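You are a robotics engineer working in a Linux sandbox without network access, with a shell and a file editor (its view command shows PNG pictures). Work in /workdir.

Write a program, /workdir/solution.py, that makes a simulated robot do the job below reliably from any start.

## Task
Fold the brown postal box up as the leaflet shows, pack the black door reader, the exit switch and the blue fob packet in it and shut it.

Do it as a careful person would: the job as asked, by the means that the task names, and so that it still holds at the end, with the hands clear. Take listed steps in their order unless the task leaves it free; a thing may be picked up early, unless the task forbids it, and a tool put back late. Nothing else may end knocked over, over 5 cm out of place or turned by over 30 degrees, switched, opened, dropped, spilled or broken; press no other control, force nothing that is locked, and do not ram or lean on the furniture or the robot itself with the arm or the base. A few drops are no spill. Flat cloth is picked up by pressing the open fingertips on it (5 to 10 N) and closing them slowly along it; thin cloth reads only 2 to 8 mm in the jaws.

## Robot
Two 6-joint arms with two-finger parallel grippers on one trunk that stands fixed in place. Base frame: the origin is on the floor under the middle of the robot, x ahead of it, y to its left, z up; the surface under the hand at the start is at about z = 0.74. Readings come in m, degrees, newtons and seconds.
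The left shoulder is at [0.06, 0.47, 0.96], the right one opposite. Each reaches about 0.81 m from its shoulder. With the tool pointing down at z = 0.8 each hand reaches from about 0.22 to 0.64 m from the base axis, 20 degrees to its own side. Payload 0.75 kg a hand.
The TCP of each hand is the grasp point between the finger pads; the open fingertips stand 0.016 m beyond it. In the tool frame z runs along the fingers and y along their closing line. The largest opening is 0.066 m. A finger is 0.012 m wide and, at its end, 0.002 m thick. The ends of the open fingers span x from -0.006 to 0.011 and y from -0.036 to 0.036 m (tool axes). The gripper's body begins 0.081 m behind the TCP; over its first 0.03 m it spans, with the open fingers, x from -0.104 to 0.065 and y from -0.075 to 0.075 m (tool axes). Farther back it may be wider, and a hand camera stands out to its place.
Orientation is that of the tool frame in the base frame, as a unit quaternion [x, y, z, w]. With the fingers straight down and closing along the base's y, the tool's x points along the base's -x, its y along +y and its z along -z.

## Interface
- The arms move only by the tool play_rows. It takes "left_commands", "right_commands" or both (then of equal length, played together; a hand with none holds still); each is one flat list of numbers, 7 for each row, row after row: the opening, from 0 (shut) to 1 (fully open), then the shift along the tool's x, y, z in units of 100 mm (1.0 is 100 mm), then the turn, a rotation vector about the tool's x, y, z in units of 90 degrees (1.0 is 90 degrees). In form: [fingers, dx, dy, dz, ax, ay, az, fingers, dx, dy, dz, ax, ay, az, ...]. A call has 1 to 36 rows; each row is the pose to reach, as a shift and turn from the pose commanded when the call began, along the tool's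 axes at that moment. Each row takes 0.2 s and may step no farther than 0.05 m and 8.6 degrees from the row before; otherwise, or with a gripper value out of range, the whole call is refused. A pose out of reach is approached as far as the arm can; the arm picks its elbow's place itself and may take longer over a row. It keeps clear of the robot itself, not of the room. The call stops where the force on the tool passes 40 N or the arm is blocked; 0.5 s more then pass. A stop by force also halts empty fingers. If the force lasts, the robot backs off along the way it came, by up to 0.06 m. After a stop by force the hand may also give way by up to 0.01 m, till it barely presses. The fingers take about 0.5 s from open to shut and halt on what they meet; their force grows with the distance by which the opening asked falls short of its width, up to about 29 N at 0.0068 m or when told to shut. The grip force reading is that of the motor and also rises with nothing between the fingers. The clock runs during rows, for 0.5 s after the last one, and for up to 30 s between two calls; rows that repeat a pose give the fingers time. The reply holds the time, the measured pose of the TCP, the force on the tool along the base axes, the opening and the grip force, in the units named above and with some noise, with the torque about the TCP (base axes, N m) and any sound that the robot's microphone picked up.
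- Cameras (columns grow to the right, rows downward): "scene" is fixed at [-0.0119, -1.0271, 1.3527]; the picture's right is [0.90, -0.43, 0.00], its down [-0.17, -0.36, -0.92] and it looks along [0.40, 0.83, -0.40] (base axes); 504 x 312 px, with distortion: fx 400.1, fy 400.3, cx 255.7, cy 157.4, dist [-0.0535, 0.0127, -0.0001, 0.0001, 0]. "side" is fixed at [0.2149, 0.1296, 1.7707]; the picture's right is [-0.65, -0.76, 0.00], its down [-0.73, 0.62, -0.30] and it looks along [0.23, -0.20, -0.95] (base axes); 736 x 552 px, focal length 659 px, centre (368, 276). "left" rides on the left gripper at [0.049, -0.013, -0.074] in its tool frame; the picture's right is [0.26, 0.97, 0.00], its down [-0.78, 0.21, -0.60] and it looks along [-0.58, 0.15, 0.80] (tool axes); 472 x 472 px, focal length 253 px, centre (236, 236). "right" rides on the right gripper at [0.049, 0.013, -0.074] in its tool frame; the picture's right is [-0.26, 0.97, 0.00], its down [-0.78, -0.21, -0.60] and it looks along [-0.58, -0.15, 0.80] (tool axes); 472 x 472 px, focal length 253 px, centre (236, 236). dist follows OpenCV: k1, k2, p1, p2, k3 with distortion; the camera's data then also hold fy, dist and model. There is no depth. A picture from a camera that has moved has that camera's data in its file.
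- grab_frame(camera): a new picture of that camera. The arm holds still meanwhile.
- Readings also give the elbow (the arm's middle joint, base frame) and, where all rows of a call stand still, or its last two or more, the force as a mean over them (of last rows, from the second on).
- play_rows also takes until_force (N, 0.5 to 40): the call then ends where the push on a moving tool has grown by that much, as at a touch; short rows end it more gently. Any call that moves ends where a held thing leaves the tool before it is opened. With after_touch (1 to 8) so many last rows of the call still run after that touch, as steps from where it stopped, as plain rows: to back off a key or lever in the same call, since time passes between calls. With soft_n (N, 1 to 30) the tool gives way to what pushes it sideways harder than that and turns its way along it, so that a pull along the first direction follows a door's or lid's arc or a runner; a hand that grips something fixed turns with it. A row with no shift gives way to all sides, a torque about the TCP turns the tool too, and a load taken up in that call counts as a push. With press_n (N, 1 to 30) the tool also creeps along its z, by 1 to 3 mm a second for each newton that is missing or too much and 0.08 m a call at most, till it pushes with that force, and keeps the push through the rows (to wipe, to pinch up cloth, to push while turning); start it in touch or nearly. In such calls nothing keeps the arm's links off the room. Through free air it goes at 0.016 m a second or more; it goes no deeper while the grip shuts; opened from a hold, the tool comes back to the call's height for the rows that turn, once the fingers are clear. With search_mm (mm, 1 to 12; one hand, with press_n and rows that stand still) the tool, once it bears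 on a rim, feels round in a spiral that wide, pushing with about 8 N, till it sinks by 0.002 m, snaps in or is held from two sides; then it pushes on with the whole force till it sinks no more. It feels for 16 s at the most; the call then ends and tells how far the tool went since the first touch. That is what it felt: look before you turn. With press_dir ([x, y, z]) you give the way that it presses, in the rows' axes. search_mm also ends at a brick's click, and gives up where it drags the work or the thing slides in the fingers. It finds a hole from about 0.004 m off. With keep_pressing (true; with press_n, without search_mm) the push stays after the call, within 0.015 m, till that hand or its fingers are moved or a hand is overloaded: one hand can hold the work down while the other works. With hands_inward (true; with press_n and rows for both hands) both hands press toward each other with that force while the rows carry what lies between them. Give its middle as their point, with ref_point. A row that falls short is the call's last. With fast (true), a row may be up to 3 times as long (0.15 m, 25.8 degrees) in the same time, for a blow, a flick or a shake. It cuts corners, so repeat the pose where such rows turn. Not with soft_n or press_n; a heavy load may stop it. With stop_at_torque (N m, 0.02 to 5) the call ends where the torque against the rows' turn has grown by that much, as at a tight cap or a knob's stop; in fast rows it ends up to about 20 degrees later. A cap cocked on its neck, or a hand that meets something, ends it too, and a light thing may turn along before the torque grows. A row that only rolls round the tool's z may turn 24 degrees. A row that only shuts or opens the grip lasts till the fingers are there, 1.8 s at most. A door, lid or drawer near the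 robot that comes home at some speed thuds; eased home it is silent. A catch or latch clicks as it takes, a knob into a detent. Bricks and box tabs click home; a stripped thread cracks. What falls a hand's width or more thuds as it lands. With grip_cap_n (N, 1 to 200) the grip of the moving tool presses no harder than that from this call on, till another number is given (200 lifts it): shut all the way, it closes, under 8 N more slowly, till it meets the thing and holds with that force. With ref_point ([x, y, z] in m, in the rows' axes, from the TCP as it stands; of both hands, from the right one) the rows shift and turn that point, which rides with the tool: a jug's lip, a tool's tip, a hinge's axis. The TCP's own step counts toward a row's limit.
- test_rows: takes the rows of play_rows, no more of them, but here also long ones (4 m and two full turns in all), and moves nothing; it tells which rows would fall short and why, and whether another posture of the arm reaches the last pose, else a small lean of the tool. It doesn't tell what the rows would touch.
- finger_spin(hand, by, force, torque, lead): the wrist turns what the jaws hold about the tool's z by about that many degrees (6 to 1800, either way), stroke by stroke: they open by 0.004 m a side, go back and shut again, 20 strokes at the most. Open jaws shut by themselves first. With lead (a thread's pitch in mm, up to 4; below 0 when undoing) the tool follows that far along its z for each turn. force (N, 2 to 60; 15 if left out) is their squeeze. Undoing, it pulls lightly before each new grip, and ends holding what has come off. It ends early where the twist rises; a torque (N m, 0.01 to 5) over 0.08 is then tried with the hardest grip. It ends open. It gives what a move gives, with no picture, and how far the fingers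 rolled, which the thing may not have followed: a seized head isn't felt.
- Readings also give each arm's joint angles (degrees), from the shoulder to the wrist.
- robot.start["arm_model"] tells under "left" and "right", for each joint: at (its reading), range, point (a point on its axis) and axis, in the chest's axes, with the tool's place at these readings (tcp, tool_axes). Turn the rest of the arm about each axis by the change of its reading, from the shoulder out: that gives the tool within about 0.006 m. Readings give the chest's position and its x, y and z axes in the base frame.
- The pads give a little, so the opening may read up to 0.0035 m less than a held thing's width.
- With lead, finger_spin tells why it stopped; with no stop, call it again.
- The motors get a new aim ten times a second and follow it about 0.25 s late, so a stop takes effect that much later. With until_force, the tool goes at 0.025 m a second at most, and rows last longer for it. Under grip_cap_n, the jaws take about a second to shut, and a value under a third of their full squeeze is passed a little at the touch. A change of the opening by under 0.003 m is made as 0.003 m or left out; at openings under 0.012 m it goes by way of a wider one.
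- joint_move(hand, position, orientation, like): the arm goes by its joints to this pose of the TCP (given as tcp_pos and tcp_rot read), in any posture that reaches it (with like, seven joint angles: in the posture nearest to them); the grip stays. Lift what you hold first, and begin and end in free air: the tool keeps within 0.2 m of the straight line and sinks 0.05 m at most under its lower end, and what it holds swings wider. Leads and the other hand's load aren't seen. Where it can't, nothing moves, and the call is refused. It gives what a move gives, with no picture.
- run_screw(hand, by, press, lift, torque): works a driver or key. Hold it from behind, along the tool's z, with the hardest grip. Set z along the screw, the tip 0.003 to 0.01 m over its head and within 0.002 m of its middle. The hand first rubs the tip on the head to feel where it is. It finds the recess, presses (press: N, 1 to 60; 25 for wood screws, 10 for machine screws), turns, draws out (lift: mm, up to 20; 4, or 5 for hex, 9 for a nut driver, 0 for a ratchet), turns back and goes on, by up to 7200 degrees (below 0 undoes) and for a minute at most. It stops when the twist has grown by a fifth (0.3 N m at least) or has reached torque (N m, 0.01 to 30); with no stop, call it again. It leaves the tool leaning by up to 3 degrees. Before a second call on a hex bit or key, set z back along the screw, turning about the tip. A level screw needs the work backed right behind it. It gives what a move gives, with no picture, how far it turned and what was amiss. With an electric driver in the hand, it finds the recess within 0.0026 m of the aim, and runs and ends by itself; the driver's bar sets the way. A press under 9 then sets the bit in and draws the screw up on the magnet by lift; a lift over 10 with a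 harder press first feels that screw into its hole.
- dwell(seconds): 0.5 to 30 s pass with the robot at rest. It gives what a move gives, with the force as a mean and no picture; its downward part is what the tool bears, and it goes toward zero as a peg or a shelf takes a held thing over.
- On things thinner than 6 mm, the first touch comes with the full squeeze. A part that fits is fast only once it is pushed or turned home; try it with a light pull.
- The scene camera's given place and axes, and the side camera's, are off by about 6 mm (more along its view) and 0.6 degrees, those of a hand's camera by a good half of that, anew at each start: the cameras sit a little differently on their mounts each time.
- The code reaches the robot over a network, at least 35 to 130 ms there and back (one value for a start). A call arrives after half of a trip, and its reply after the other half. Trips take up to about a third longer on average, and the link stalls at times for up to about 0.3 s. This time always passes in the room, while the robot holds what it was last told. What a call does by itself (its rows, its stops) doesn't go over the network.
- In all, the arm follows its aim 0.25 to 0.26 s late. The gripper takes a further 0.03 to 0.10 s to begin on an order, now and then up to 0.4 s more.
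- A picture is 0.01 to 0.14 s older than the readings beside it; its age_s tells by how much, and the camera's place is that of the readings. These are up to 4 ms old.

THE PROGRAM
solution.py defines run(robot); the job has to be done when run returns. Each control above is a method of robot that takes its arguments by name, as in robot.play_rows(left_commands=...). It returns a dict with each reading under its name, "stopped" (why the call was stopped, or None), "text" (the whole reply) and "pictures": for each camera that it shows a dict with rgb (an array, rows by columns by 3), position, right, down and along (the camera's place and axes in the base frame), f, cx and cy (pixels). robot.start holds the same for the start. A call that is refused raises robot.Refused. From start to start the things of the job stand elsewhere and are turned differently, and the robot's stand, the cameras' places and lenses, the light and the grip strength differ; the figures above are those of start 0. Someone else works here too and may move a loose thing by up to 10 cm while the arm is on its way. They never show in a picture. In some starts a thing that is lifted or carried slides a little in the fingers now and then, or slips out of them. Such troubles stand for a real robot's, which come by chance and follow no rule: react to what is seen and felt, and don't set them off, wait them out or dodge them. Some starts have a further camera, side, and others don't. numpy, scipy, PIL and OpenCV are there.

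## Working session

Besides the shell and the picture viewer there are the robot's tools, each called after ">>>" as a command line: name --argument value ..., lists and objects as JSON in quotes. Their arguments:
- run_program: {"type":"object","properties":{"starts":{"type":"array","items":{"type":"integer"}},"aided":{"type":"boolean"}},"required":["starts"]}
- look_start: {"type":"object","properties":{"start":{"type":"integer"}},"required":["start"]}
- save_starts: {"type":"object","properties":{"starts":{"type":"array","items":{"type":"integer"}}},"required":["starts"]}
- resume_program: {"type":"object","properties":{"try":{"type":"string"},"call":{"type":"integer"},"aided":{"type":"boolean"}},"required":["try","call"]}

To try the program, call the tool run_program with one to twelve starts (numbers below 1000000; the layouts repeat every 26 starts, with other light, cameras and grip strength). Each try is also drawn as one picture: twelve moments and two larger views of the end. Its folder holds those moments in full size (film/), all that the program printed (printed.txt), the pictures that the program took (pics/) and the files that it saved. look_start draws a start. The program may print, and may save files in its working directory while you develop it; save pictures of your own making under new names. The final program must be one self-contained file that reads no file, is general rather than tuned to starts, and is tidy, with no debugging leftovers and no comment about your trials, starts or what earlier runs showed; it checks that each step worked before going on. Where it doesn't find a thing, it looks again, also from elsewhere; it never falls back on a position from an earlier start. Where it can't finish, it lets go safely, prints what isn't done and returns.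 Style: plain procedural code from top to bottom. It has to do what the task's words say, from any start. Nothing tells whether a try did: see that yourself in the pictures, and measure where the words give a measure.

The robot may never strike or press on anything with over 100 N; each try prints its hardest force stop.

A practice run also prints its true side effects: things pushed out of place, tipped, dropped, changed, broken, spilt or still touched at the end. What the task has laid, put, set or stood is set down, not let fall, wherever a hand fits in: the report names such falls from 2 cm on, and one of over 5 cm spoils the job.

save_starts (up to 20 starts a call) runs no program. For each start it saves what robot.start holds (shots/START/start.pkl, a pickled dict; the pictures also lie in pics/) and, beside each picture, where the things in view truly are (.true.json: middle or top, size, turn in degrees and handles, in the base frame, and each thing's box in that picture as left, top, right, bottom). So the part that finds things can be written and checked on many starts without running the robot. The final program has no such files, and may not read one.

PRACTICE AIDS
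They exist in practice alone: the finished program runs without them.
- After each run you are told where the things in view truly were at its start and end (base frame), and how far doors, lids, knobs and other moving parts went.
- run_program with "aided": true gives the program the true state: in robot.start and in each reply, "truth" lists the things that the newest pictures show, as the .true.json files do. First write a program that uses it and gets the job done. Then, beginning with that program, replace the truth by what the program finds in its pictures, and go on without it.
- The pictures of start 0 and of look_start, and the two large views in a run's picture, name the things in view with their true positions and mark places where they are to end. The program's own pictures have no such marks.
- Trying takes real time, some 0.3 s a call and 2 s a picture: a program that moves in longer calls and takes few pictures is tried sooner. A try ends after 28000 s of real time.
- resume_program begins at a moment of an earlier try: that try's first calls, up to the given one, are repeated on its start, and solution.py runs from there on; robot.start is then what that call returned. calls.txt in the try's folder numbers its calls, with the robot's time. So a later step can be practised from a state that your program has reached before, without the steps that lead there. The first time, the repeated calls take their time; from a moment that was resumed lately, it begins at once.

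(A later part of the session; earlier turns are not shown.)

>>> run_program --starts '[168,169,170,171,172,173,174,175,176,177,178,179]' --aided true

```text
start 168: the program ran to its end; ended at 1168 s after 575 calls; force stops 0; side effects: none; picture: runs/075_start168/film.png
truly, at the start (base frame, m): brown postal box middle [0.5, 0.2, 0.741], turned -180.0 degrees; black door reader middle [0.564, -0.238, 0.757], turned -72.0 degrees; brown postal box inside top [0.5, 0.198, 0.743], turned -180.0 degrees; exit switch middle [0.483, -0.263, 0.757], turned -72.0 degrees; blue fob packet middle [0.403, -0.288, 0.756], turned -72.0 degrees; brown postal box right back ear middle [0.385, 0.094, 0.741], turned to 0.0 degrees (shut 90.0, open 0.0); brown postal box right side middle [0.384, 0.2, 0.741], turned to 0.0 degrees (shut 90.0, open 0.0); brown postal box right lid wing middle [0.395, -0.01, 0.741], turned to 0.0 degrees (shut 90.0, open 0.0); brown postal box back wall middle [0.5, 0.094, 0.741], turned to -0.0 degrees (shut 90.0, open 0.0); brown postal box right front ear middle [0.384, 0.307, 0.741], turned to -0.0 degrees (shut 90.0, open 0.0); brown postal box lid middle [0.5, -0.007, 0.741], turned to 0.0 degrees (shut 90.0, open 0.0); brown postal box front wall middle [0.5, 0.305, 0.741], turned to -0.0 degrees (shut 90.0, open 0.0); order board middle [0.478, -0.265, 0.744], turned -72.0 degrees; brown postal box lid flap middle [0.5, -0.103, 0.741], turned to 0.0 degrees (shut 90.0, open 0.0); brown postal box wall top middle [0.5, 0.333, 0.741], turned to -0.0 degrees (shut 90.0, open 0.0); brown postal box inner wall middle [0.5, 0.36, 0.741], turned to 0.0 degrees (shut 90.0, open 0.0)
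truly, at the end (base frame, m): brown postal box middle [0.38, 0.065, 0.741], turned 177.0 degrees; black door reader middle [0.376, 0.019, 0.752], turned 178.0 degrees; exit switch middle [0.409, 0.084, 0.752], turned -92.0 degrees; blue fob packet middle [0.349, 0.083, 0.751], turned -93.0 degrees; order board middle [0.478, -0.265, 0.744], turned -72.0 degrees; brown postal box wall top middle [0.384, 0.144, 0.79], turned to 87.9 degrees (shut 90.0, open 0.0); brown postal box right front ear middle [0.322, 0.146, 0.765], turned to 89.6 degrees (shut 90.0, open 0.0); brown postal box front wall middle [0.384, 0.147, 0.766], turned to 89.4 degrees (shut 90.0, open 0.0); brown postal box lid flap middle [0.383, 0.135, 0.778], turned to 89.1 degrees (shut 90.0, open 0.0); brown postal box inner wall middle [0.384, 0.14, 0.766], turned to 91.2 degrees (shut 90.0, open 0.0); brown postal box left front ear middle [0.446, 0.141, 0.765], turned to 89.6 degrees (shut 90.0, open 0.0); brown postal box lid middle [0.38, 0.058, 0.793], turned to 89.9 degrees (shut 90.0, open 0.0); brown postal box right lid wing middle [0.293, 0.066, 0.775], turned to 90.6 degrees (shut 90.0, open 0.0); brown postal box right side middle [0.289, 0.069, 0.766], turned to 90.1 degrees (shut 90.0, open 0.0); brown postal box back wall middle [0.376, -0.018, 0.766], turned to 87.1 degrees (shut 90.0, open 0.0); brown postal box right back ear middle [0.312, -0.01, 0.765], turned to 89.5 degrees (shut 90.0, open 0.0)
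truly, parts that move: brown postal box right back ear turns from 90 (shut) to 0 (open) degrees: 0 at the start, -69 to 154 on the way, 89.5 at the end; brown postal box right side turns from 90 (shut) to 0 (open) degrees: 0 at the start, 0 to 157.8 on the way, 90.1 at the end; brown postal box right lid wing turns from 90 (shut) to 0 (open) degrees: 0 at the start, 0 to 162.4 on the way, 90.6 at the end; brown postal box back wall turns from 90 (shut) to 0 (open) degrees: -0 at the start, -0.5 to 90.5 on the way, 87.1 at the end; brown postal box right front ear turns from 90 (shut) to 0 (open) degrees: -0 at the start, -69.1 to 155.2 on the way, 89.6 at the end; brown postal box lid turns from 90 (shut) to 0 (open) degrees: 0 at the start, 0 to 90 on the way, 89.9 at the end; brown postal box front wall turns from 90 (shut) to 0 (open) degrees: -0 at the start, -0.6 to 90.6 on the way, 89.4 at the end; brown postal box lid flap turns from 90 (shut) to 0 (open) degrees: 0 at the start, 0 to 126.4 on the way, 89.1 at the end

start 169: the program ran to its end; ended at 1307 s after 658 calls; force stops 0; side effects: none; picture: runs/075_start169/film.png
truly, at the start (base frame, m): brown postal box middle [0.4, 0.1, 0.741], turned -180.0 degrees; black door reader middle [0.46, -0.322, 0.757], turned -82.0 degrees; brown postal box inside top [0.4, 0.098, 0.743], turned -180.0 degrees; exit switch middle [0.376, -0.333, 0.757], turned -82.0 degrees; blue fob packet middle [0.294, -0.344, 0.756], turned -82.0 degrees; order board middle [0.371, -0.334, 0.744], turned -82.0 degrees; brown postal box lid flap middle [0.4, -0.203, 0.741], turned to 0.0 degrees (shut 90.0, open 0.0); brown postal box right back ear middle [0.285, -0.006, 0.741], turned to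 0.0 degrees (shut 90.0, open 0.0); brown postal box lid middle [0.4, -0.107, 0.741], turned to 0.0 degrees (shut 90.0, open 0.0); brown postal box right side middle [0.284, 0.1, 0.741], turned to 0.0 degrees (shut 90.0, open 0.0); brown postal box right lid wing middle [0.295, -0.11, 0.741], turned to 0.0 degrees (shut 90.0, open 0.0); brown postal box back wall middle [0.4, -0.006, 0.741], turned to -0.0 degrees (shut 90.0, open 0.0); brown postal box left lid wing middle [0.505, -0.11, 0.741], turned to 0.0 degrees (shut 90.0, open 0.0); brown postal box right front ear middle [0.284, 0.207, 0.741], turned to -0.0 degrees (shut 90.0, open 0.0); brown postal box front wall middle [0.4, 0.205, 0.741], turned to -0.0 degrees (shut 90.0, open 0.0); brown postal box left back ear middle [0.515, -0.006, 0.741], turned to 0.0 degrees (shut 90.0, open 0.0)
truly, at the end (base frame, m): brown postal box middle [0.38, 0.067, 0.741], turned 178.0 degrees; black door reader middle [0.377, 0.018, 0.752], turned 179.0 degrees; brown postal box inside top [0.38, 0.065, 0.743], turned 178.0 degrees; exit switch middle [0.412, 0.085, 0.752], turned -92.0 degrees; blue fob packet middle [0.351, 0.083, 0.751], turned -92.0 degrees; order board middle [0.371, -0.334, 0.744], turned -82.0 degrees; brown postal box wall top middle [0.383, 0.145, 0.79], turned to 87.9 degrees (shut 90.0, open 0.0); brown postal box right front ear middle [0.321, 0.147, 0.766], turned to 89.6 degrees (shut 90.0, open 0.0); brown postal box front wall middle [0.383, 0.149, 0.766], turned to 89.4 degrees (shut 90.0, open 0.0); brown postal box lid flap middle [0.383, 0.137, 0.773], turned to 88.0 degrees (shut 90.0, open 0.0); brown postal box inner wall middle [0.383, 0.142, 0.766], turned to 91.2 degrees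 (shut 90.0, open 0.0); brown postal box left front ear middle [0.445, 0.143, 0.766], turned to 89.6 degrees (shut 90.0, open 0.0); brown postal box lid middle [0.38, 0.06, 0.791], turned to 91.4 degrees (shut 90.0, open 0.0); brown postal box right lid wing middle [0.293, 0.066, 0.773], turned to 90.1 degrees (shut 90.0, open 0.0); brown postal box right side middle [0.289, 0.07, 0.766], turned to 90.0 degrees (shut 90.0, open 0.0); brown postal box back wall middle [0.377, -0.016, 0.766], turned to 87.3 degrees (shut 90.0, open 0.0)
truly, parts that move: brown postal box lid flap turns from 90 (shut) to 0 (open) degrees: 0 at the start, 0 to 125.1 on the way, 88 at the end; brown postal box right back ear turns from 90 (shut) to 0 (open) degrees: 0 at the start, -71.7 to 154.9 on the way, 90 at the end; brown postal box lid turns from 90 (shut) to 0 (open) degrees: 0 at the start, -0.9 to 91.5 on the way, 91.4 at the end; brown postal box right side turns from 90 (shut) to 0 (open) degrees: 0 at the start, 0 to 158.7 on the way, 90 at the end; brown postal box right lid wing turns from 90 (shut) to 0 (open) degrees: 0 at the start, 0 to 161.7 on the way, 90.1 at the end; brown postal box back wall turns from 90 (shut) to 0 (open) degrees: -0 at the start, -1.2 to 90.5 on the way, 87.3 at the end; brown postal box left lid wing turns from 90 (shut) to 0 (open) degrees: 0 at the start, 0 to 160.5 on the way, 91.9 at the end; brown postal box right front ear turns from 90 (shut) to 0 (open) degrees: -0 at the start, -71.7 to 151.8 on the way, 89.6 at the end

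start 170: the program ran to its end; ended at 1186 s after 604 calls; force stops 0; side effects: none; picture: runs/075_start170/film.png
truly, at the start (base frame, m): brown postal box middle [0.45, 0.1, 0.741], turned -180.0 degrees; black door reader middle [0.424, -0.474, 0.757], turned -173.0 degrees; brown postal box inside top [0.45, 0.098, 0.743], turned -180.0 degrees; exit switch middle [0.413, -0.389, 0.757], turned -173.0 degrees; blue fob packet middle [0.403, -0.307, 0.756], turned -173.0 degrees; brown postal box right back ear middle [0.335, -0.006, 0.741], turned to 0.0 degrees (shut 90.0, open 0.0); brown postal box right side middle [0.334, 0.1, 0.741], turned to 0.0 degrees (shut 90.0, open 0.0); brown postal box right lid wing middle [0.345, -0.11, 0.741], turned to 0.0 degrees (shut 90.0, open 0.0); order board middle [0.412, -0.384, 0.744], turned -173.0 degrees; brown postal box back wall middle [0.45, -0.006, 0.741], turned to -0.0 degrees (shut 90.0, open 0.0); brown postal box lid middle [0.45, -0.107, 0.741], turned to 0.0 degrees (shut 90.0, open 0.0); brown postal box right front ear middle [0.334, 0.207, 0.741], turned to -0.0 degrees (shut 90.0, open 0.0); brown postal box lid flap middle [0.45, -0.203, 0.741], turned to 0.0 degrees (shut 90.0, open 0.0); brown postal box front wall middle [0.45, 0.205, 0.741], turned to -0.0 degrees (shut 90.0, open 0.0); brown postal box wall top middle [0.45, 0.233, 0.741], turned to -0.0 degrees (shut 90.0, open 0.0); brown postal box left back ear middle [0.565, -0.006, 0.741], turned to 0.0 degrees (shut 90.0, open 0.0)
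truly, at the end (base frame, m): brown postal box middle [0.379, 0.06, 0.741], turned 180.0 degrees; black door reader middle [0.377, 0.017, 0.752], turned 179.0 degrees; brown postal box inside top [0.379, 0.058, 0.743], turned 180.0 degrees; exit switch middle [0.406, 0.079, 0.752], turned -89.0 degrees; blue fob packet middle [0.347, 0.079, 0.751], turned -90.0 degrees; order board middle [0.413, -0.384, 0.744], turned -173.0 degrees; brown postal box wall top middle [0.38, 0.138, 0.79], turned to 88.1 degrees (shut 90.0, open 0.0); brown postal box right front ear middle [0.317, 0.138, 0.766], turned to 89.6 degrees (shut 90.0, open 0.0); brown postal box front wall middle [0.38, 0.141, 0.766], turned to 89.4 degrees (shut 90.0, open 0.0); brown postal box inner wall middle [0.38, 0.134, 0.766], turned to 91.0 degrees (shut 90.0, open 0.0); brown postal box lid flap middle [0.38, 0.13, 0.769], turned to 86.7 degrees (shut 90.0, open 0.0); brown postal box left front ear middle [0.442, 0.137, 0.766], turned to 89.6 degrees (shut 90.0, open 0.0); brown postal box lid middle [0.379, 0.052, 0.789], turned to 93.0 degrees (shut 90.0, open 0.0); brown postal box right side middle [0.287, 0.06, 0.766], turned to 89.9 degrees (shut 90.0, open 0.0); brown postal box right lid wing middle [0.292, 0.056, 0.771], turned to 90.6 degrees (shut 90.0, open 0.0); brown postal box back wall middle [0.378, -0.023, 0.766], turned to 87.4 degrees (shut 90.0, open 0.0)
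truly, parts that move: brown postal box right back ear turns from 90 (shut) to 0 (open) degrees: 0 at the start, -64.3 to 152.3 on the way, 90 at the end; brown postal box right side turns from 90 (shut) to 0 (open) degrees: 0 at the start, 0 to 156.3 on the way, 89.9 at the end; brown postal box right lid wing turns from 90 (shut) to 0 (open) degrees: 0 at the start, 0 to 161.2 on the way, 90.6 at the end; brown postal box back wall turns from 90 (shut) to 0 (open) degrees: -0 at the start, -0.9 to 90.5 on the way, 87.4 at the end; brown postal box lid turns from 90 (shut) to 0 (open) degrees: 0 at the start, -0.8 to 93 on the way, 93 at the end; brown postal box right front ear turns from 90 (shut) to 0 (open) degrees: -0 at the start, -64.3 to 154.4 on the way, 89.6 at the end; brown postal box lid flap turns from 90 (shut) to 0 (open) degrees: 0 at the start, 0 to 128.2 on the way, 86.7 at the end; brown postal box front wall turns from 90 (shut) to 0 (open) degrees: -0 at the start, -0.6 to 90.5 on the way, 89.4 at the end

start 171: the program ran to its end; ended at 1271 s after 636 calls; force stops 0; side effects: none; picture: runs/075_start171/film.png
truly, at the start (base frame, m): brown postal box middle [0.5, 0.2, 0.741], turned -180.0 degrees; black door reader middle [0.567, -0.272, 0.757], turned -97.0 degrees; brown postal box inside top [0.5, 0.198, 0.743], turned -180.0 degrees; exit switch middle [0.482, -0.262, 0.757], turned -97.0 degrees; blue fob packet middle [0.4, -0.252, 0.756], turned -97.0 degrees; brown postal box right back ear middle [0.385, 0.094, 0.741], turned to 0.0 degrees (shut 90.0, open 0.0); brown postal box right side middle [0.384, 0.2, 0.741], turned to 0.0 degrees (shut 90.0, open 0.0); order board middle [0.477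, -0.261, 0.744], turned -97.0 degrees; brown postal box right lid wing middle [0.395, -0.01, 0.741], turned to 0.0 degrees (shut 90.0, open 0.0); brown postal box back wall middle [0.5, 0.094, 0.741], turned to -0.0 degrees (shut 90.0, open 0.0); brown postal box right front ear middle [0.384, 0.307, 0.741], turned to -0.0 degrees (shut 90.0, open 0.0); brown postal box lid middle [0.5, -0.007, 0.741], turned to 0.0 degrees (shut 90.0, open 0.0); brown postal box lid flap middle [0.5, -0.103, 0.741], turned to 0.0 degrees (shut 90.0, open 0.0); brown postal box front wall middle [0.5, 0.305, 0.741], turned to -0.0 degrees (shut 90.0, open 0.0); brown postal box wall top middle [0.5, 0.333, 0.741], turned to -0.0 degrees (shut 90.0, open 0.0); brown postal box left back ear middle [0.615, 0.094, 0.741], turned to 0.0 degrees (shut 90.0, open 0.0)
truly, at the end (base frame, m): brown postal box middle [0.384, 0.064, 0.741], turned 178.0 degrees; black door reader middle [0.38, 0.019, 0.752], turned 178.0 degrees; exit switch middle [0.415, 0.082, 0.752], turned -93.0 degrees; blue fob packet middle [0.355, 0.08, 0.751], turned -92.0 degrees; order board middle [0.477, -0.261, 0.744], turned -97.0 degrees; brown postal box wall top middle [0.386, 0.142, 0.79], turned to 85.0 degrees (shut 90.0, open 0.0); brown postal box right front ear middle [0.324, 0.144, 0.766], turned to 89.6 degrees (shut 90.0, open 0.0); brown postal box front wall middle [0.386, 0.145, 0.766], turned to 89.4 degrees (shut 90.0, open 0.0); brown postal box lid flap middle [0.386, 0.134, 0.774], turned to 88.1 degrees (shut 90.0, open 0.0); brown postal box inner wall middle [0.386, 0.138, 0.766], turned to 94.1 degrees (shut 90.0, open 0.0); brown postal box left front ear middle [0.448, 0.14,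 0.765], turned to 89.6 degrees (shut 90.0, open 0.0); brown postal box lid middle [0.383, 0.056, 0.791], turned to 91.2 degrees (shut 90.0, open 0.0); brown postal box right lid wing middle [0.297, 0.063, 0.773], turned to 90.6 degrees (shut 90.0, open 0.0); brown postal box right side middle [0.292, 0.066, 0.766], turned to 90.0 degrees (shut 90.0, open 0.0); brown postal box back wall middle [0.381, -0.019, 0.766], turned to 87.3 degrees (shut 90.0, open 0.0); brown postal box left lid wing middle [0.47, 0.057, 0.773], turned to 91.9 degrees (shut 90.0, open 0.0)
truly, parts that move: brown postal box right back ear turns from 90 (shut) to 0 (open) degrees: 0 at the start, -70.3 to 155.2 on the way, 90 at the end; brown postal box right side turns from 90 (shut) to 0 (open) degrees: 0 at the start, 0 to 158.2 on the way, 90 at the end; brown postal box right lid wing turns from 90 (shut) to 0 (open) degrees: 0 at the start, 0 to 162.6 on the way, 90.6 at the end; brown postal box back wall turns from 90 (shut) to 0 (open) degrees: -0 at the start, -0.6 to 90.5 on the way, 87.3 at the end; brown postal box right front ear turns from 90 (shut) to 0 (open) degrees: -0 at the start, -70.3 to 152.4 on the way, 89.6 at the end; brown postal box lid turns from 90 (shut) to 0 (open) degrees: 0 at the start, -1 to 91.4 on the way, 91.2 at the end; brown postal box lid flap turns from 90 (shut) to 0 (open) degrees: 0 at the start, 0 to 129.1 on the way, 88.1 at the end; brown postal box front wall turns from 90 (shut) to 0 (open) degrees: -0 at the start, -0.2 to 90.6 on the way, 89.4 at the end

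start 172: the program ran to its end; ended at 1228 s after 616 calls; force stops 0; side effects: none; picture: runs/075_start172/film.png
truly, at the start (base frame, m): brown postal box middle [0.45, 0.1, 0.741], turned -180.0 degrees; black door reader middle [0.335, -0.323, 0.757], turned 81.0 degrees; brown postal box inside top [0.45, 0.098, 0.743], turned -180.0 degrees; exit switch middle [0.419, -0.336, 0.757], turned 81.0 degrees; blue fob packet middle [0.501, -0.349, 0.756], turned 81.0 degrees; brown postal box right back ear middle [0.335, -0.006, 0.741], turned to 0.0 degrees (shut 90.0, open 0.0); brown postal box right side middle [0.334, 0.1, 0.741], turned to 0.0 degrees (shut 90.0, open 0.0); order board middle [0.424, -0.337, 0.744], turned 81.0 degrees; brown postal box back wall middle [0.45, -0.006, 0.741], turned to -0.0 degrees (shut 90.0, open 0.0); brown postal box right lid wing middle [0.345, -0.11, 0.741], turned to 0.0 degrees (shut 90.0, open 0.0); brown postal box right front ear middle [0.334, 0.207, 0.741], turned to -0.0 degrees (shut 90.0, open 0.0); brown postal box lid flap middle [0.45, -0.203, 0.741], turned to 0.0 degrees (shut 90.0, open 0.0); brown postal box lid middle [0.45, -0.107, 0.741], turned to 0.0 degrees (shut 90.0, open 0.0); brown postal box front wall middle [0.45, 0.205, 0.741], turned to -0.0 degrees (shut 90.0, open 0.0); brown postal box wall top middle [0.45, 0.233, 0.741], turned to -0.0 degrees (shut 90.0, open 0.0); brown postal box left back ear middle [0.565, -0.006, 0.741], turned to 0.0 degrees (shut 90.0, open 0.0)
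truly, at the end (base frame, m): brown postal box middle [0.392, 0.173, 0.741], turned -180.0 degrees; black door reader middle [0.335, -0.323, 0.757], turned 81.0 degrees; brown postal box inside top [0.392, 0.171, 0.743], turned -180.0 degrees; exit switch middle [0.419, -0.336, 0.757], turned 81.0 degrees; blue fob packet middle [0.501, -0.349, 0.756], turned 81.0 degrees; brown postal box wall top middle [0.392, 0.252, 0.79], turned to 85.2 degrees (shut 90.0, open 0.0); brown postal box right front ear middle [0.329, 0.251, 0.766], turned to 89.6 degrees (shut 90.0, open 0.0); brown postal box front wall middle [0.391, 0.255, 0.766], turned to 89.4 degrees (shut 90.0, open 0.0); brown postal box inner wall middle [0.392, 0.248, 0.766], turned to 93.9 degrees (shut 90.0, open 0.0); order board middle [0.424, -0.337, 0.744], turned 81.0 degrees; brown postal box left front ear middle [0.454, 0.252, 0.766], turned to 89.6 degrees (shut 90.0, open 0.0); brown postal box right side middle [0.3, 0.173, 0.766], turned to 90.0 degrees (shut 90.0, open 0.0); brown postal box lid flap middle [0.394, -0.129, 0.742], turned to 0.2 degrees (shut 90.0, open 0.0); brown postal box left side middle [0.483, 0.174, 0.766], turned to 90.0 degrees (shut 90.0, open 0.0); brown postal box right back ear middle [0.328, 0.094, 0.765], turned to 89.4 degrees (shut 90.0, open 0.0); brown postal box left back ear middle [0.457, 0.095, 0.765], turned to 89.4 degrees (shut 90.0, open 0.0)
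truly, parts that move: brown postal box right back ear turns from 90 (shut) to 0 (open) degrees: 0 at the start, -70.7 to 153.1 on the way, 89.4 at the end; brown postal box right side turns from 90 (shut) to 0 (open) degrees: 0 at the start, 0 to 158.3 on the way, 90 at the end; brown postal box back wall turns from 90 (shut) to 0 (open) degrees: -0 at the start, -0.4 to 0.2 on the way, -0 at the end; brown postal box right lid wing turns from 90 (shut) to 0 (open) degrees: 0 at the start, 0 to 0.1 on the way, 0.1 at the end; brown postal box right front ear turns from 90 (shut) to 0 (open) degrees: -0 at the start, -70.7 to 151 on the way, 89.6 at the end; brown postal box lid flap turns from 90 (shut) to 0 (open) degrees: 0 at the start, 0 to 0.2 on the way, 0.2 at the end; brown postal box lid turns from 90 (shut) to 0 (open) degrees: 0 at the start, -0.1 to 0.3 on the way, -0 at the end; brown postal box front wall turns from 90 (shut) to 0 (open) degrees: -0 at the start, -0.5 to 90 on the way, 89.4 at the end

start 173: the program ran to its end; ended at 1027 s after 506 calls; force stops 0; side effects: none; picture: runs/075_start173/film.png
truly, at the start (base frame, m): brown postal box middle [0.4, 0.15, 0.741], turned -180.0 degrees; black door reader middle [0.483, -0.304, 0.757], turned -74.0 degrees; brown postal box inside top [0.4, 0.148, 0.743], turned -180.0 degrees; exit switch middle [0.401, -0.327, 0.757], turned -74.0 degrees; blue fob packet middle [0.321, -0.349, 0.756], turned -74.0 degrees; order board middle [0.396, -0.328, 0.744], turned -74.0 degrees; brown postal box back wall middle [0.4, 0.044, 0.741], turned to -0.0 degrees (shut 90.0, open 0.0); brown postal box right back ear middle [0.285, 0.044, 0.741], turned to 0.0 degrees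 (shut 90.0, open 0.0); brown postal box right side middle [0.284, 0.15, 0.741], turned to 0.0 degrees (shut 90.0, open 0.0); brown postal box lid middle [0.4, -0.057, 0.741], turned to 0.0 degrees (shut 90.0, open 0.0); brown postal box right lid wing middle [0.295, -0.06, 0.741], turned to 0.0 degrees (shut 90.0, open 0.0); brown postal box lid flap middle [0.4, -0.153, 0.741], turned to 0.0 degrees (shut 90.0, open 0.0); brown postal box left back ear middle [0.515, 0.044, 0.741], turned to 0.0 degrees (shut 90.0, open 0.0); brown postal box front wall middle [0.4, 0.255, 0.741], turned to -0.0 degrees (shut 90.0, open 0.0); brown postal box left side middle [0.516, 0.15, 0.741], turned to 0.0 degrees (shut 90.0, open 0.0); brown postal box right front ear middle [0.284, 0.257, 0.741], turned to -0.0 degrees (shut 90.0, open 0.0)
truly, at the end (base frame, m): brown postal box middle [0.375, 0.055, 0.741], turned 179.0 degrees; black door reader middle [0.373, 0.01, 0.752], turned -179.0 degrees; brown postal box inside top [0.375, 0.053, 0.743], turned 179.0 degrees; exit switch middle [0.408, 0.075, 0.752], turned -90.0 degrees; blue fob packet middle [0.347, 0.069, 0.751], turned -91.0 degrees; order board middle [0.396, -0.328, 0.744], turned -74.0 degrees; brown postal box wall top middle [0.376, 0.133, 0.79], turned to 90.4 degrees (shut 90.0, open 0.0); brown postal box right front ear middle [0.314, 0.134, 0.766], turned to 89.6 degrees (shut 90.0, open 0.0); brown postal box front wall middle [0.376, 0.137, 0.766], turned to 89.4 degrees (shut 90.0, open 0.0); brown postal box lid flap middle [0.376, 0.125, 0.772], turned to 87.6 degrees (shut 90.0, open 0.0); brown postal box inner wall middle [0.376, 0.129, 0.766], turned to 88.8 degrees (shut 90.0, open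 0.0); brown postal box left front ear middle [0.439, 0.132, 0.766], turned to 89.6 degrees (shut 90.0, open 0.0); brown postal box lid middle [0.375, 0.048, 0.791], turned to 91.9 degrees (shut 90.0, open 0.0); brown postal box right lid wing middle [0.289, 0.052, 0.772], turned to 90.7 degrees (shut 90.0, open 0.0); brown postal box right side middle [0.284, 0.056, 0.766], turned to 90.0 degrees (shut 90.0, open 0.0); brown postal box back wall middle [0.374, -0.028, 0.766], turned to 87.3 degrees (shut 90.0, open 0.0)
truly, parts that move: brown postal box back wall turns from 90 (shut) to 0 (open) degrees: -0 at the start, -0.4 to 90.5 on the way, 87.3 at the end; brown postal box right back ear turns from 90 (shut) to 0 (open) degrees: 0 at the start, -71.3 to 154.1 on the way, 89.8 at the end; brown postal box right side turns from 90 (shut) to 0 (open) degrees: 0 at the start, 0 to 158.5 on the way, 90 at the end; brown postal box lid turns from 90 (shut) to 0 (open) degrees: 0 at the start, -0.8 to 92 on the way, 91.9 at the end; brown postal box right lid wing turns from 90 (shut) to 0 (open) degrees: 0 at the start, 0 to 161.5 on the way, 90.7 at the end; brown postal box lid flap turns from 90 (shut) to 0 (open) degrees: 0 at the start, 0 to 128.2 on the way, 87.6 at the end; brown postal box left back ear turns from 90 (shut) to 0 (open) degrees: 0 at the start, -75.1 to 152.5 on the way, 89.4 at the end; brown postal box front wall turns from 90 (shut) to 0 (open) degrees: -0 at the start, -0.5 to 90.5 on the way, 89.4 at the end

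start 174: the program ran to its end; ended at 1071 s after 538 calls; force stops 0; side effects: none; picture: runs/075_start174/film.png
truly, at the start (base frame, m): brown postal box middle [0.4, 0.2, 0.741], turned -180.0 degrees; black door reader middle [0.469, -0.258, 0.757], turned -76.0 degrees; brown postal box inside top [0.4, 0.198, 0.743], turned -180.0 degrees; exit switch middle [0.386, -0.278, 0.757], turned -76.0 degrees; blue fob packet middle [0.305, -0.297, 0.756], turned -76.0 degrees; brown postal box back wall middle [0.4, 0.094, 0.741], turned to -0.0 degrees (shut 90.0, open 0.0); order board middle [0.381, -0.279, 0.744], turned -76.0 degrees; brown postal box right side middle [0.284, 0.2, 0.741], turned to 0.0 degrees (shut 90.0, open 0.0); brown postal box right back ear middle [0.285, 0.094, 0.741], turned to 0.0 degrees (shut 90.0, open 0.0); brown postal box left side middle [0.516, 0.2, 0.741], turned to 0.0 degrees (shut 90.0, open 0.0); brown postal box front wall middle [0.4, 0.305, 0.741], turned to -0.0 degrees (shut 90.0, open 0.0); brown postal box left back ear middle [0.515, 0.094, 0.741], turned to 0.0 degrees (shut 90.0, open 0.0); brown postal box lid flap middle [0.4, -0.103, 0.741], turned to 0.0 degrees (shut 90.0, open 0.0); brown postal box wall top middle [0.4, 0.333, 0.741], turned to -0.0 degrees (shut 90.0, open 0.0); brown postal box lid middle [0.4, -0.007, 0.741], turned to 0.0 degrees (shut 90.0, open 0.0); brown postal box right front ear middle [0.284, 0.307, 0.741], turned to -0.0 degrees (shut 90.0, open 0.0)
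truly, at the end (base frame, m): brown postal box middle [0.38, 0.06, 0.741], turned 179.0 degrees; black door reader middle [0.38, 0.015, 0.752], turned -180.0 degrees; brown postal box inside top [0.38, 0.058, 0.743], turned 179.0 degrees; exit switch middle [0.413, 0.085, 0.752], turned -91.0 degrees; blue fob packet middle [0.35, 0.081, 0.751], turned -91.0 degrees; order board middle [0.381, -0.279, 0.744], turned -76.0 degrees; brown postal box wall top middle [0.381, 0.138, 0.79], turned to 87.8 degrees (shut 90.0, open 0.0); brown postal box right front ear middle [0.319, 0.139, 0.766], turned to 89.6 degrees (shut 90.0, open 0.0); brown postal box front wall middle [0.381, 0.142, 0.766], turned to 89.4 degrees (shut 90.0, open 0.0); brown postal box lid flap middle [0.381, 0.13, 0.774], turned to 88.2 degrees (shut 90.0, open 0.0); brown postal box inner wall middle [0.381, 0.134, 0.766], turned to 91.3 degrees (shut 90.0, open 0.0); brown postal box left front ear middle [0.443, 0.137, 0.766], turned to 89.6 degrees (shut 90.0, open 0.0); brown postal box lid middle [0.38, 0.052, 0.792], turned to 91.1 degrees (shut 90.0, open 0.0); brown postal box right lid wing middle [0.293, 0.057, 0.773], turned to 90.5 degrees (shut 90.0, open 0.0); brown postal box right side middle [0.288, 0.061, 0.766], turned to 90.0 degrees (shut 90.0, open 0.0); brown postal box back wall middle [0.378, -0.023, 0.766], turned to 87.2 degrees (shut 90.0, open 0.0)
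truly, parts that move: brown postal box back wall turns from 90 (shut) to 0 (open) degrees: -0 at the start, -0.5 to 90.5 on the way, 87.2 at the end; brown postal box right side turns from 90 (shut) to 0 (open) degrees: 0 at the start, 0 to 158.2 on the way, 90 at the end; brown postal box right back ear turns from 90 (shut) to 0 (open) degrees: 0 at the start, -70.1 to 152.1 on the way, 89.4 at the end; brown postal box left side turns from 90 (shut) to 0 (open) degrees: 0 at the start, 0 to 159.5 on the way, 90 at the end; brown postal box front wall turns from 90 (shut) to 0 (open) degrees: -0 at the start, -0.3 to 90.5 on the way, 89.4 at the end; brown postal box left back ear turns from 90 (shut) to 0 (open) degrees: 0 at the start, -74.1 to 151.7 on the way, 89.4 at the end; brown postal box lid flap turns from 90 (shut) to 0 (open) degrees: 0 at the start, 0 to 126.6 on the way, 88.2 at the end; brown postal box wall top turns from 90 (shut) to 0 (open) degrees: -0 at the start, -2.9 to 96.3 on the way, 87.8 at the end

start 175: the program ran to its end; ended at 1225 s after 587 calls; force stops 1, the hardest at 40 N; side effects: none; picture: runs/075_start175/film.png
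truly, at the start (base frame, m): brown postal box middle [0.45, 0.05, 0.741], turned -180.0 degrees; black door reader middle [0.513, -0.363, 0.757], turned -75.0 degrees; brown postal box inside top [0.45, 0.048, 0.743], turned -180.0 degrees; exit switch middle [0.43, -0.384, 0.757], turned -75.0 degrees; blue fob packet middle [0.35, -0.405, 0.756], turned -75.0 degrees; brown postal box right side middle [0.334, 0.05, 0.741], turned to 0.0 degrees (shut 90.0, open 0.0); brown postal box right back ear middle [0.335, -0.056, 0.741], turned to 0.0 degrees (shut 90.0, open 0.0); brown postal box right front ear middle [0.334, 0.157, 0.741], turned to -0.0 degrees (shut 90.0, open 0.0); brown postal box back wall middle [0.45, -0.056, 0.741], turned to -0.0 degrees (shut 90.0, open 0.0); brown postal box front wall middle [0.45, 0.155, 0.741], turned to -0.0 degrees (shut 90.0, open 0.0); brown postal box wall top middle [0.45, 0.183, 0.741], turned to -0.0 degrees (shut 90.0, open 0.0); brown postal box inner wall middle [0.45, 0.21, 0.741], turned to 0.0 degrees (shut 90.0, open 0.0); brown postal box right lid wing middle [0.345, -0.16, 0.741], turned to 0.0 degrees (shut 90.0, open 0.0); brown postal box left side middle [0.566, 0.05, 0.741], turned to 0.0 degrees (shut 90.0, open 0.0); brown postal box lid middle [0.45, -0.157, 0.741], turned to 0.0 degrees (shut 90.0, open 0.0); brown postal box left back ear middle [0.565, -0.056, 0.741], turned to 0.0 degrees (shut 90.0, open 0.0)
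truly, at the end (base frame, m): brown postal box middle [0.38, 0.056, 0.741], turned 180.0 degrees; black door reader middle [0.382, 0.009, 0.752], turned -178.0 degrees; exit switch middle [0.41, 0.077, 0.752], turned -89.0 degrees; blue fob packet middle [0.347, 0.076, 0.751], turned -90.0 degrees; order board middle [0.426, -0.386, 0.744], turned -75.0 degrees; brown postal box wall top middle [0.38, 0.135, 0.789], turned to 90.9 degrees (shut 90.0, open 0.0); brown postal box front wall middle [0.38, 0.138, 0.766], turned to 89.4 degrees (shut 90.0, open 0.0); brown postal box inner wall middle [0.38, 0.131, 0.766], turned to 88.2 degrees (shut 90.0, open 0.0); brown postal box lid flap middle [0.38, 0.126, 0.77], turned to 87.0 degrees (shut 90.0, open 0.0); brown postal box left front ear middle [0.443, 0.135, 0.766], turned to 89.6 degrees (shut 90.0, open 0.0); brown postal box lid middle [0.38, 0.049, 0.789], turned to 92.6 degrees (shut 90.0, open 0.0); brown postal box right lid wing middle [0.293, 0.052, 0.771], turned to 90.8 degrees (shut 90.0, open 0.0); brown postal box right side middle [0.289, 0.056, 0.766], turned to 90.0 degrees (shut 90.0, open 0.0); brown postal box back wall middle [0.38, -0.027, 0.766], turned to 87.4 degrees (shut 90.0, open 0.0); brown postal box right back ear middle [0.316, -0.022, 0.765], turned to 89.4 degrees (shut 90.0, open 0.0); brown postal box left back ear middle [0.445, -0.022, 0.765], turned to 89.4 degrees (shut 90.0, open 0.0)
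truly, parts that move: brown postal box right side turns from 90 (shut) to 0 (open) degrees: 0 at the start, 0 to 158.7 on the way, 90 at the end; brown postal box right back ear turns from 90 (shut) to 0 (open) degrees: 0 at the start, -71.6 to 152.6 on the way, 89.4 at the end; brown postal box right front ear turns from 90 (shut) to 0 (open) degrees: -0 at the start, -71.6 to 149.3 on the way, 89.6 at the end; brown postal box back wall turns from 90 (shut) to 0 (open) degrees: -0 at the start, -0.4 to 90.5 on the way, 87.4 at the end; brown postal box front wall turns from 90 (shut) to 0 (open) degrees: -0 at the start, -0.9 to 90.5 on the way, 89.4 at the end; brown postal box wall top turns from 90 (shut) to 0 (open) degrees: -0 at the start, -1.4 to 95.5 on the way, 90.9 at the end; brown postal box inner wall turns from 90 (shut) to 0 (open) degrees: 0 at the start, -0.2 to 107.1 on the way, 88.2 at the end; brown postal box right lid wing turns from 90 (shut) to 0 (open) degrees: 0 at the start, 0 to 159.8 on the way, 90.8 at the end

start 176: the program ran to its end; ended at 1145 s after 559 calls; force stops 0; side effects: none; picture: runs/075_start176/film.png
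truly, at the start (base frame, m): brown postal box middle [0.45, 0.05, 0.741], turned -180.0 degrees; black door reader middle [0.511, -0.414, 0.757], turned -113.0 degrees; brown postal box inside top [0.45, 0.048, 0.743], turned -180.0 degrees; exit switch middle [0.433, -0.381, 0.757], turned -113.0 degrees; blue fob packet middle [0.356, -0.349, 0.756], turned -113.0 degrees; brown postal box right side middle [0.334, 0.05, 0.741], turned to 0.0 degrees (shut 90.0, open 0.0); brown postal box right back ear middle [0.335, -0.056, 0.741], turned to 0.0 degrees (shut 90.0, open 0.0); brown postal box right front ear middle [0.334, 0.157, 0.741], turned to -0.0 degrees (shut 90.0, open 0.0); order board middle [0.428, -0.379, 0.744], turned -113.0 degrees; brown postal box back wall middle [0.45, -0.056, 0.741], turned to -0.0 degrees (shut 90.0, open 0.0); brown postal box front wall middle [0.45, 0.155, 0.741], turned to -0.0 degrees (shut 90.0, open 0.0); brown postal box wall top middle [0.45, 0.183, 0.741], turned to -0.0 degrees (shut 90.0, open 0.0); brown postal box inner wall middle [0.45, 0.21, 0.741], turned to 0.0 degrees (shut 90.0, open 0.0); brown postal box right lid wing middle [0.345, -0.16, 0.741], turned to 0.0 degrees (shut 90.0, open 0.0); brown postal box left side middle [0.566, 0.05, 0.741], turned to 0.0 degrees (shut 90.0, open 0.0); brown postal box lid flap middle [0.45, -0.253, 0.741], turned to 0.0 degrees (shut 90.0, open 0.0)
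truly, at the end (base frame, m): brown postal box middle [0.385, 0.064, 0.741], turned -180.0 degrees; black door reader middle [0.386, 0.018, 0.752], turned -179.0 degrees; brown postal box inside top [0.385, 0.062, 0.743], turned -180.0 degrees; exit switch middle [0.419, 0.083, 0.752], turned -90.0 degrees; blue fob packet middle [0.357, 0.077, 0.751], turned -91.0 degrees; order board middle [0.428, -0.379, 0.744], turned -113.0 degrees; brown postal box wall top middle [0.384, 0.142, 0.79], turned to 90.3 degrees (shut 90.0, open 0.0); brown postal box right front ear middle [0.322, 0.142, 0.766], turned to 89.6 degrees (shut 90.0, open 0.0); brown postal box front wall middle [0.384, 0.145, 0.766], turned to 89.4 degrees (shut 90.0, open 0.0); brown postal box inner wall middle [0.384, 0.138, 0.766], turned to 88.8 degrees (shut 90.0, open 0.0); brown postal box lid flap middle [0.384, 0.134, 0.77], turned to 86.9 degrees (shut 90.0, open 0.0); brown postal box left front ear middle [0.447, 0.142, 0.766], turned to 89.6 degrees (shut 90.0, open 0.0); brown postal box lid middle [0.385, 0.056, 0.789], turned to 92.6 degrees (shut 90.0, open 0.0); brown postal box right lid wing middle [0.298, 0.059, 0.771], turned to 90.7 degrees (shut 90.0, open 0.0); brown postal box right side middle [0.293, 0.064, 0.766], turned to 90.0 degrees (shut 90.0, open 0.0); brown postal box back wall middle [0.385, -0.019, 0.766], turned to 87.4 degrees (shut 90.0, open 0.0)
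truly, parts that move: brown postal box right side turns from 90 (shut) to 0 (open) degrees: 0 at the start, 0 to 157.8 on the way, 90 at the end; brown postal box right back ear turns from 90 (shut) to 0 (open) degrees: 0 at the start, -69 to 153.8 on the way, 89.4 at the end; brown postal box right front ear turns from 90 (shut) to 0 (open) degrees: -0 at the start, -69.1 to 153.3 on the way, 89.6 at the end; brown postal box back wall turns from 90 (shut) to 0 (open) degrees: -0 at the start, -0.1 to 90.5 on the way, 87.4 at the end; brown postal box front wall turns from 90 (shut) to 0 (open) degrees: -0 at the start, -0.3 to 90.6 on the way, 89.4 at the end; brown postal box wall top turns from 90 (shut) to 0 (open) degrees: -0 at the start, -0.1 to 96.6 on the way, 90.3 at the end; brown postal box inner wall turns from 90 (shut) to 0 (open) degrees: 0 at the start, 0 to 109 on the way, 88.8 at the end; brown postal box right lid wing turns from 90 (shut) to 0 (open) degrees: 0 at the start, 0 to 159.7 on the way, 90.7 at the end

start 177: the program ran to its end; ended at 1120 s after 543 calls; force stops 0; side effects: none; picture: runs/075_start177/film.png
truly, at the start (base frame, m): brown postal box middle [0.5, 0.2, 0.741], turned -180.0 degrees; black door reader middle [0.587, -0.252, 0.757], turned -88.0 degrees; brown postal box inside top [0.5, 0.198, 0.743], turned -180.0 degrees; exit switch middle [0.502, -0.256, 0.757], turned -88.0 degrees; blue fob packet middle [0.42, -0.259, 0.756], turned -88.0 degrees; brown postal box right back ear middle [0.385, 0.094, 0.741], turned to 0.0 degrees (shut 90.0, open 0.0); brown postal box right side middle [0.384, 0.2, 0.741], turned to 0.0 degrees (shut 90.0, open 0.0); brown postal box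 right lid wing middle [0.395, -0.01, 0.741], turned to 0.0 degrees (shut 90.0, open 0.0); brown postal box back wall middle [0.5, 0.094, 0.741], turned to -0.0 degrees (shut 90.0, open 0.0); order board middle [0.497, -0.256, 0.744], turned -88.0 degrees; brown postal box right front ear middle [0.384, 0.307, 0.741], turned to -0.0 degrees (shut 90.0, open 0.0); brown postal box lid flap middle [0.5, -0.103, 0.741], turned to 0.0 degrees (shut 90.0, open 0.0); brown postal box lid middle [0.5, -0.007, 0.741], turned to 0.0 degrees (shut 90.0, open 0.0); brown postal box front wall middle [0.5, 0.305, 0.741], turned to -0.0 degrees (shut 90.0, open 0.0); brown postal box wall top middle [0.5, 0.333, 0.741], turned to -0.0 degrees (shut 90.0, open 0.0); brown postal box inner wall middle [0.5, 0.36, 0.741], turned to 0.0 degrees (shut 90.0, open 0.0)
truly, at the end (base frame, m): brown postal box middle [0.38, 0.062, 0.741], turned 178.0 degrees; black door reader middle [0.382, 0.017, 0.752], turned 177.0 degrees; exit switch middle [0.412, 0.083, 0.752], turned -91.0 degrees; blue fob packet middle [0.351, 0.079, 0.751], turned -93.0 degrees; brown postal box wall top middle [0.383, 0.14, 0.79], turned to 88.5 degrees (shut 90.0, open 0.0); order board middle [0.498, -0.256, 0.744], turned -88.0 degrees; brown postal box right front ear middle [0.321, 0.143, 0.765], turned to 89.6 degrees (shut 90.0, open 0.0); brown postal box front wall middle [0.383, 0.144, 0.766], turned to 89.4 degrees (shut 90.0, open 0.0); brown postal box lid flap middle [0.383, 0.132, 0.773], turned to 88.0 degrees (shut 90.0, open 0.0); brown postal box inner wall middle [0.383, 0.137, 0.766], turned to 90.7 degrees (shut 90.0, open 0.0); brown postal box left front ear middle [0.445, 0.138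, 0.765], turned to 89.6 degrees (shut 90.0, open 0.0); brown postal box lid middle [0.38, 0.055, 0.791], turned to 91.5 degrees (shut 90.0, open 0.0); brown postal box right lid wing middle [0.293, 0.062, 0.773], turned to 90.3 degrees (shut 90.0, open 0.0); brown postal box right side middle [0.288, 0.066, 0.766], turned to 90.1 degrees (shut 90.0, open 0.0); brown postal box back wall middle [0.376, -0.021, 0.766], turned to 87.3 degrees (shut 90.0, open 0.0); brown postal box right back ear middle [0.312, -0.013, 0.765], turned to 89.9 degrees (shut 90.0, open 0.0)
truly, parts that move: brown postal box right back ear turns from 90 (shut) to 0 (open) degrees: 0 at the start, -68.7 to 153.2 on the way, 89.9 at the end; brown postal box right side turns from 90 (shut) to 0 (open) degrees: 0 at the start, 0 to 157.7 on the way, 90.1 at the end; brown postal box right lid wing turns from 90 (shut) to 0 (open) degrees: 0 at the start, -0.2 to 162.3 on the way, 90.3 at the end; brown postal box back wall turns from 90 (shut) to 0 (open) degrees: -0 at the start, -0.1 to 90.5 on the way, 87.3 at the end; brown postal box right front ear turns from 90 (shut) to 0 (open) degrees: -0 at the start, -68.7 to 151.8 on the way, 89.6 at the end; brown postal box lid flap turns from 90 (shut) to 0 (open) degrees: 0 at the start, 0 to 131.9 on the way, 88 at the end; brown postal box lid turns from 90 (shut) to 0 (open) degrees: 0 at the start, -0.6 to 91.5 on the way, 91.5 at the end; brown postal box front wall turns from 90 (shut) to 0 (open) degrees: -0 at the start, -0.5 to 90 on the way, 89.4 at the end

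start 178: the program ran to its end; ended at 1110 s after 559 calls; force stops 0; side effects: none; picture: runs/075_start178/film.png
truly, at the start (base frame, m): brown postal box middle [0.45, 0.15, 0.741], turned -180.0 degrees; black door reader middle [0.512, -0.274, 0.757], turned -86.0 degrees; brown postal box inside top [0.45, 0.148, 0.743], turned -180.0 degrees; exit switch middle [0.427, -0.279, 0.757], turned -86.0 degrees; blue fob packet middle [0.344, -0.284, 0.756], turned -86.0 degrees; order board middle [0.422, -0.279, 0.744], turned -86.0 degrees; brown postal box lid flap middle [0.45, -0.153, 0.741], turned to 0.0 degrees (shut 90.0, open 0.0); brown postal box right side middle [0.334, 0.15, 0.741], turned to 0.0 degrees (shut 90.0, open 0.0); brown postal box right back ear middle [0.335, 0.044, 0.741], turned to 0.0 degrees (shut 90.0, open 0.0); brown postal box right lid wing middle [0.345, -0.06, 0.741], turned to 0.0 degrees (shut 90.0, open 0.0); brown postal box back wall middle [0.45, 0.044, 0.741], turned to -0.0 degrees (shut 90.0, open 0.0); brown postal box lid middle [0.45, -0.057, 0.741], turned to 0.0 degrees (shut 90.0, open 0.0); brown postal box right front ear middle [0.334, 0.257, 0.741], turned to -0.0 degrees (shut 90.0, open 0.0); brown postal box front wall middle [0.45, 0.255, 0.741], turned to -0.0 degrees (shut 90.0, open 0.0); brown postal box wall top middle [0.45, 0.283, 0.741], turned to -0.0 degrees (shut 90.0, open 0.0); brown postal box left lid wing middle [0.555, -0.06, 0.741], turned to 0.0 degrees (shut 90.0, open 0.0)
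truly, at the end (base frame, m): brown postal box middle [0.365, 0.056, 0.741], turned 179.0 degrees; black door reader middle [0.365, 0.011, 0.752], turned 180.0 degrees; brown postal box inside top [0.365, 0.054, 0.743], turned 179.0 degrees; exit switch middle [0.399, 0.079, 0.752], turned -89.0 degrees; blue fob packet middle [0.335, 0.074, 0.751], turned -91.0 degrees; order board middle [0.422, -0.279, 0.744], turned -86.0 degrees; brown postal box wall top middle [0.366, 0.135, 0.789], turned to 90.7 degrees (shut 90.0, open 0.0); brown postal box front wall middle [0.366, 0.138, 0.766], turned to 89.4 degrees (shut 90.0, open 0.0); brown postal box right front ear middle [0.304, 0.135, 0.766], turned to 89.6 degrees (shut 90.0, open 0.0); brown postal box lid flap middle [0.366, 0.126, 0.774], turned to 88.3 degrees (shut 90.0, open 0.0); brown postal box inner wall middle [0.366, 0.131, 0.766], turned to 88.4 degrees (shut 90.0, open 0.0); brown postal box left front ear middle [0.428, 0.134, 0.765], turned to 89.6 degrees (shut 90.0, open 0.0); brown postal box lid middle [0.365, 0.049, 0.792], turned to 91.0 degrees (shut 90.0, open 0.0); brown postal box back wall middle [0.365, -0.027, 0.766], turned to 87.2 degrees (shut 90.0, open 0.0); brown postal box right lid wing middle [0.279, 0.053, 0.773], turned to 90.6 degrees (shut 90.0, open 0.0); brown postal box right side middle [0.274, 0.057, 0.766], turned to 90.0 degrees (shut 90.0, open 0.0)
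truly, parts that move: brown postal box lid flap turns from 90 (shut) to 0 (open) degrees: 0 at the start, 0 to 126.5 on the way, 88.3 at the end; brown postal box right side turns from 90 (shut) to 0 (open) degrees: 0 at the start, 0 to 158.3 on the way, 90 at the end; brown postal box right back ear turns from 90 (shut) to 0 (open) degrees: 0 at the start, -70.5 to 154 on the way, 89.4 at the end; brown postal box right lid wing turns from 90 (shut) to 0 (open) degrees: 0 at the start, 0 to 159.9 on the way, 90.6 at the end; brown postal box back wall turns from 90 (shut) to 0 (open) degrees: -0 at the start, -0.4 to 90.5 on the way, 87.2 at the end; brown postal box lid turns from 90 (shut) to 0 (open) degrees: 0 at the start, -0.7 to 91.1 on the way, 91 at the end; brown postal box right front ear turns from 90 (shut) to 0 (open) degrees: -0 at the start, -70.6 to 151.1 on the way, 89.6 at the end; brown postal box front wall turns from 90 (shut) to 0 (open) degrees: -0 at the start, -1.2 to 90.6 on the way, 89.4 at the end

start 179: the program ran to its end; ended at 1099 s after 540 calls; force stops 0; side effects: none; picture: runs/075_start179/film.png
truly, at the start (base frame, m): brown postal box middle [0.45, 0.05, 0.741], turned -180.0 degrees; black door reader middle [0.523, -0.376, 0.757], turned -78.0 degrees; brown postal box inside top [0.45, 0.048, 0.743], turned -180.0 degrees; exit switch middle [0.44, -0.394, 0.757], turned -78.0 degrees; blue fob packet middle [0.359, -0.411, 0.756], turned -78.0 degrees; brown postal box right back ear middle [0.335, -0.056, 0.741], turned to 0.0 degrees (shut 90.0, open 0.0); brown postal box right side middle [0.334, 0.05, 0.741], turned to 0.0 degrees (shut 90.0, open 0.0); order board middle [0.435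, -0.395, 0.744], turned -78.0 degrees; brown postal box right lid wing middle [0.345, -0.16, 0.741], turned to 0.0 degrees (shut 90.0, open 0.0); brown postal box right front ear middle [0.334, 0.157, 0.741], turned to -0.0 degrees (shut 90.0, open 0.0); brown postal box lid flap middle [0.45, -0.253, 0.741], turned to 0.0 degrees (shut 90.0, open 0.0); brown postal box back wall middle [0.45, -0.056, 0.741], turned to -0.0 degrees (shut 90.0, open 0.0); brown postal box lid middle [0.45, -0.157, 0.741], turned to 0.0 degrees (shut 90.0, open 0.0); brown postal box front wall middle [0.45, 0.155, 0.741], turned to -0.0 degrees (shut 90.0, open 0.0); brown postal box wall top middle [0.45, 0.183, 0.741], turned to -0.0 degrees (shut 90.0, open 0.0); brown postal box inner wall middle [0.45, 0.21, 0.741], turned to 0.0 degrees (shut 90.0, open 0.0)
truly, at the end (base frame, m): brown postal box middle [0.375, 0.061, 0.741], turned 180.0 degrees; black door reader middle [0.38, 0.016, 0.752], turned 180.0 degrees; brown postal box inside top [0.375, 0.06, 0.743], turned 180.0 degrees; exit switch middle [0.407, 0.089, 0.752], turned -90.0 degrees; blue fob packet middle [0.344, 0.078, 0.751], turned -90.0 degrees; order board middle [0.435, -0.395, 0.744], turned -78.0 degrees; brown postal box wall top middle [0.376, 0.14, 0.789], turned to 90.7 degrees (shut 90.0, open 0.0); brown postal box right front ear middle [0.314, 0.14, 0.766], turned to 89.6 degrees (shut 90.0, open 0.0); brown postal box front wall middle [0.376, 0.143, 0.766], turned to 89.4 degrees (shut 90.0, open 0.0); brown postal box lid flap middle [0.376, 0.132, 0.771], turned to 87.4 degrees (shut 90.0, open 0.0); brown postal box inner wall middle [0.376, 0.136, 0.766], turned to 88.4 degrees (shut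 90.0, open 0.0); brown postal box left front ear middle [0.438, 0.14, 0.765], turned to 89.6 degrees (shut 90.0, open 0.0); brown postal box lid middle [0.375, 0.054, 0.79], turned to 92.1 degrees (shut 90.0, open 0.0); brown postal box right lid wing middle [0.289, 0.058, 0.772], turned to 90.8 degrees (shut 90.0, open 0.0); brown postal box right side middle [0.284, 0.062, 0.766], turned to 90.0 degrees (shut 90.0, open 0.0); brown postal box back wall middle [0.375, -0.021, 0.766], turned to 87.3 degrees (shut 90.0, open 0.0)
truly, parts that move: brown postal box right back ear turns from 90 (shut) to 0 (open) degrees: 0 at the start, -71.4 to 153.7 on the way, 89.4 at the end; brown postal box right side turns from 90 (shut) to 0 (open) degrees: 0 at the start, 0 to 158.6 on the way, 90 at the end; brown postal box right lid wing turns from 90 (shut) to 0 (open) degrees: 0 at the start, 0 to 162.4 on the way, 90.8 at the end; brown postal box right front ear turns from 90 (shut) to 0 (open) degrees: -0 at the start, -71.4 to 154.2 on the way, 89.6 at the end; brown postal box lid flap turns from 90 (shut) to 0 (open) degrees: 0 at the start, 0 to 126.5 on the way, 87.4 at the end; brown postal box back wall turns from 90 (shut) to 0 (open) degrees: -0 at the start, -0.1 to 90.5 on the way, 87.3 at the end; brown postal box lid turns from 90 (shut) to 0 (open) degrees: 0 at the start, -0.8 to 92.1 on the way, 92.1 at the end; brown postal box front wall turns from 90 (shut) to 0 (open) degrees: -0 at the start, -0.9 to 90.6 on the way, 89.4 at the end
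```

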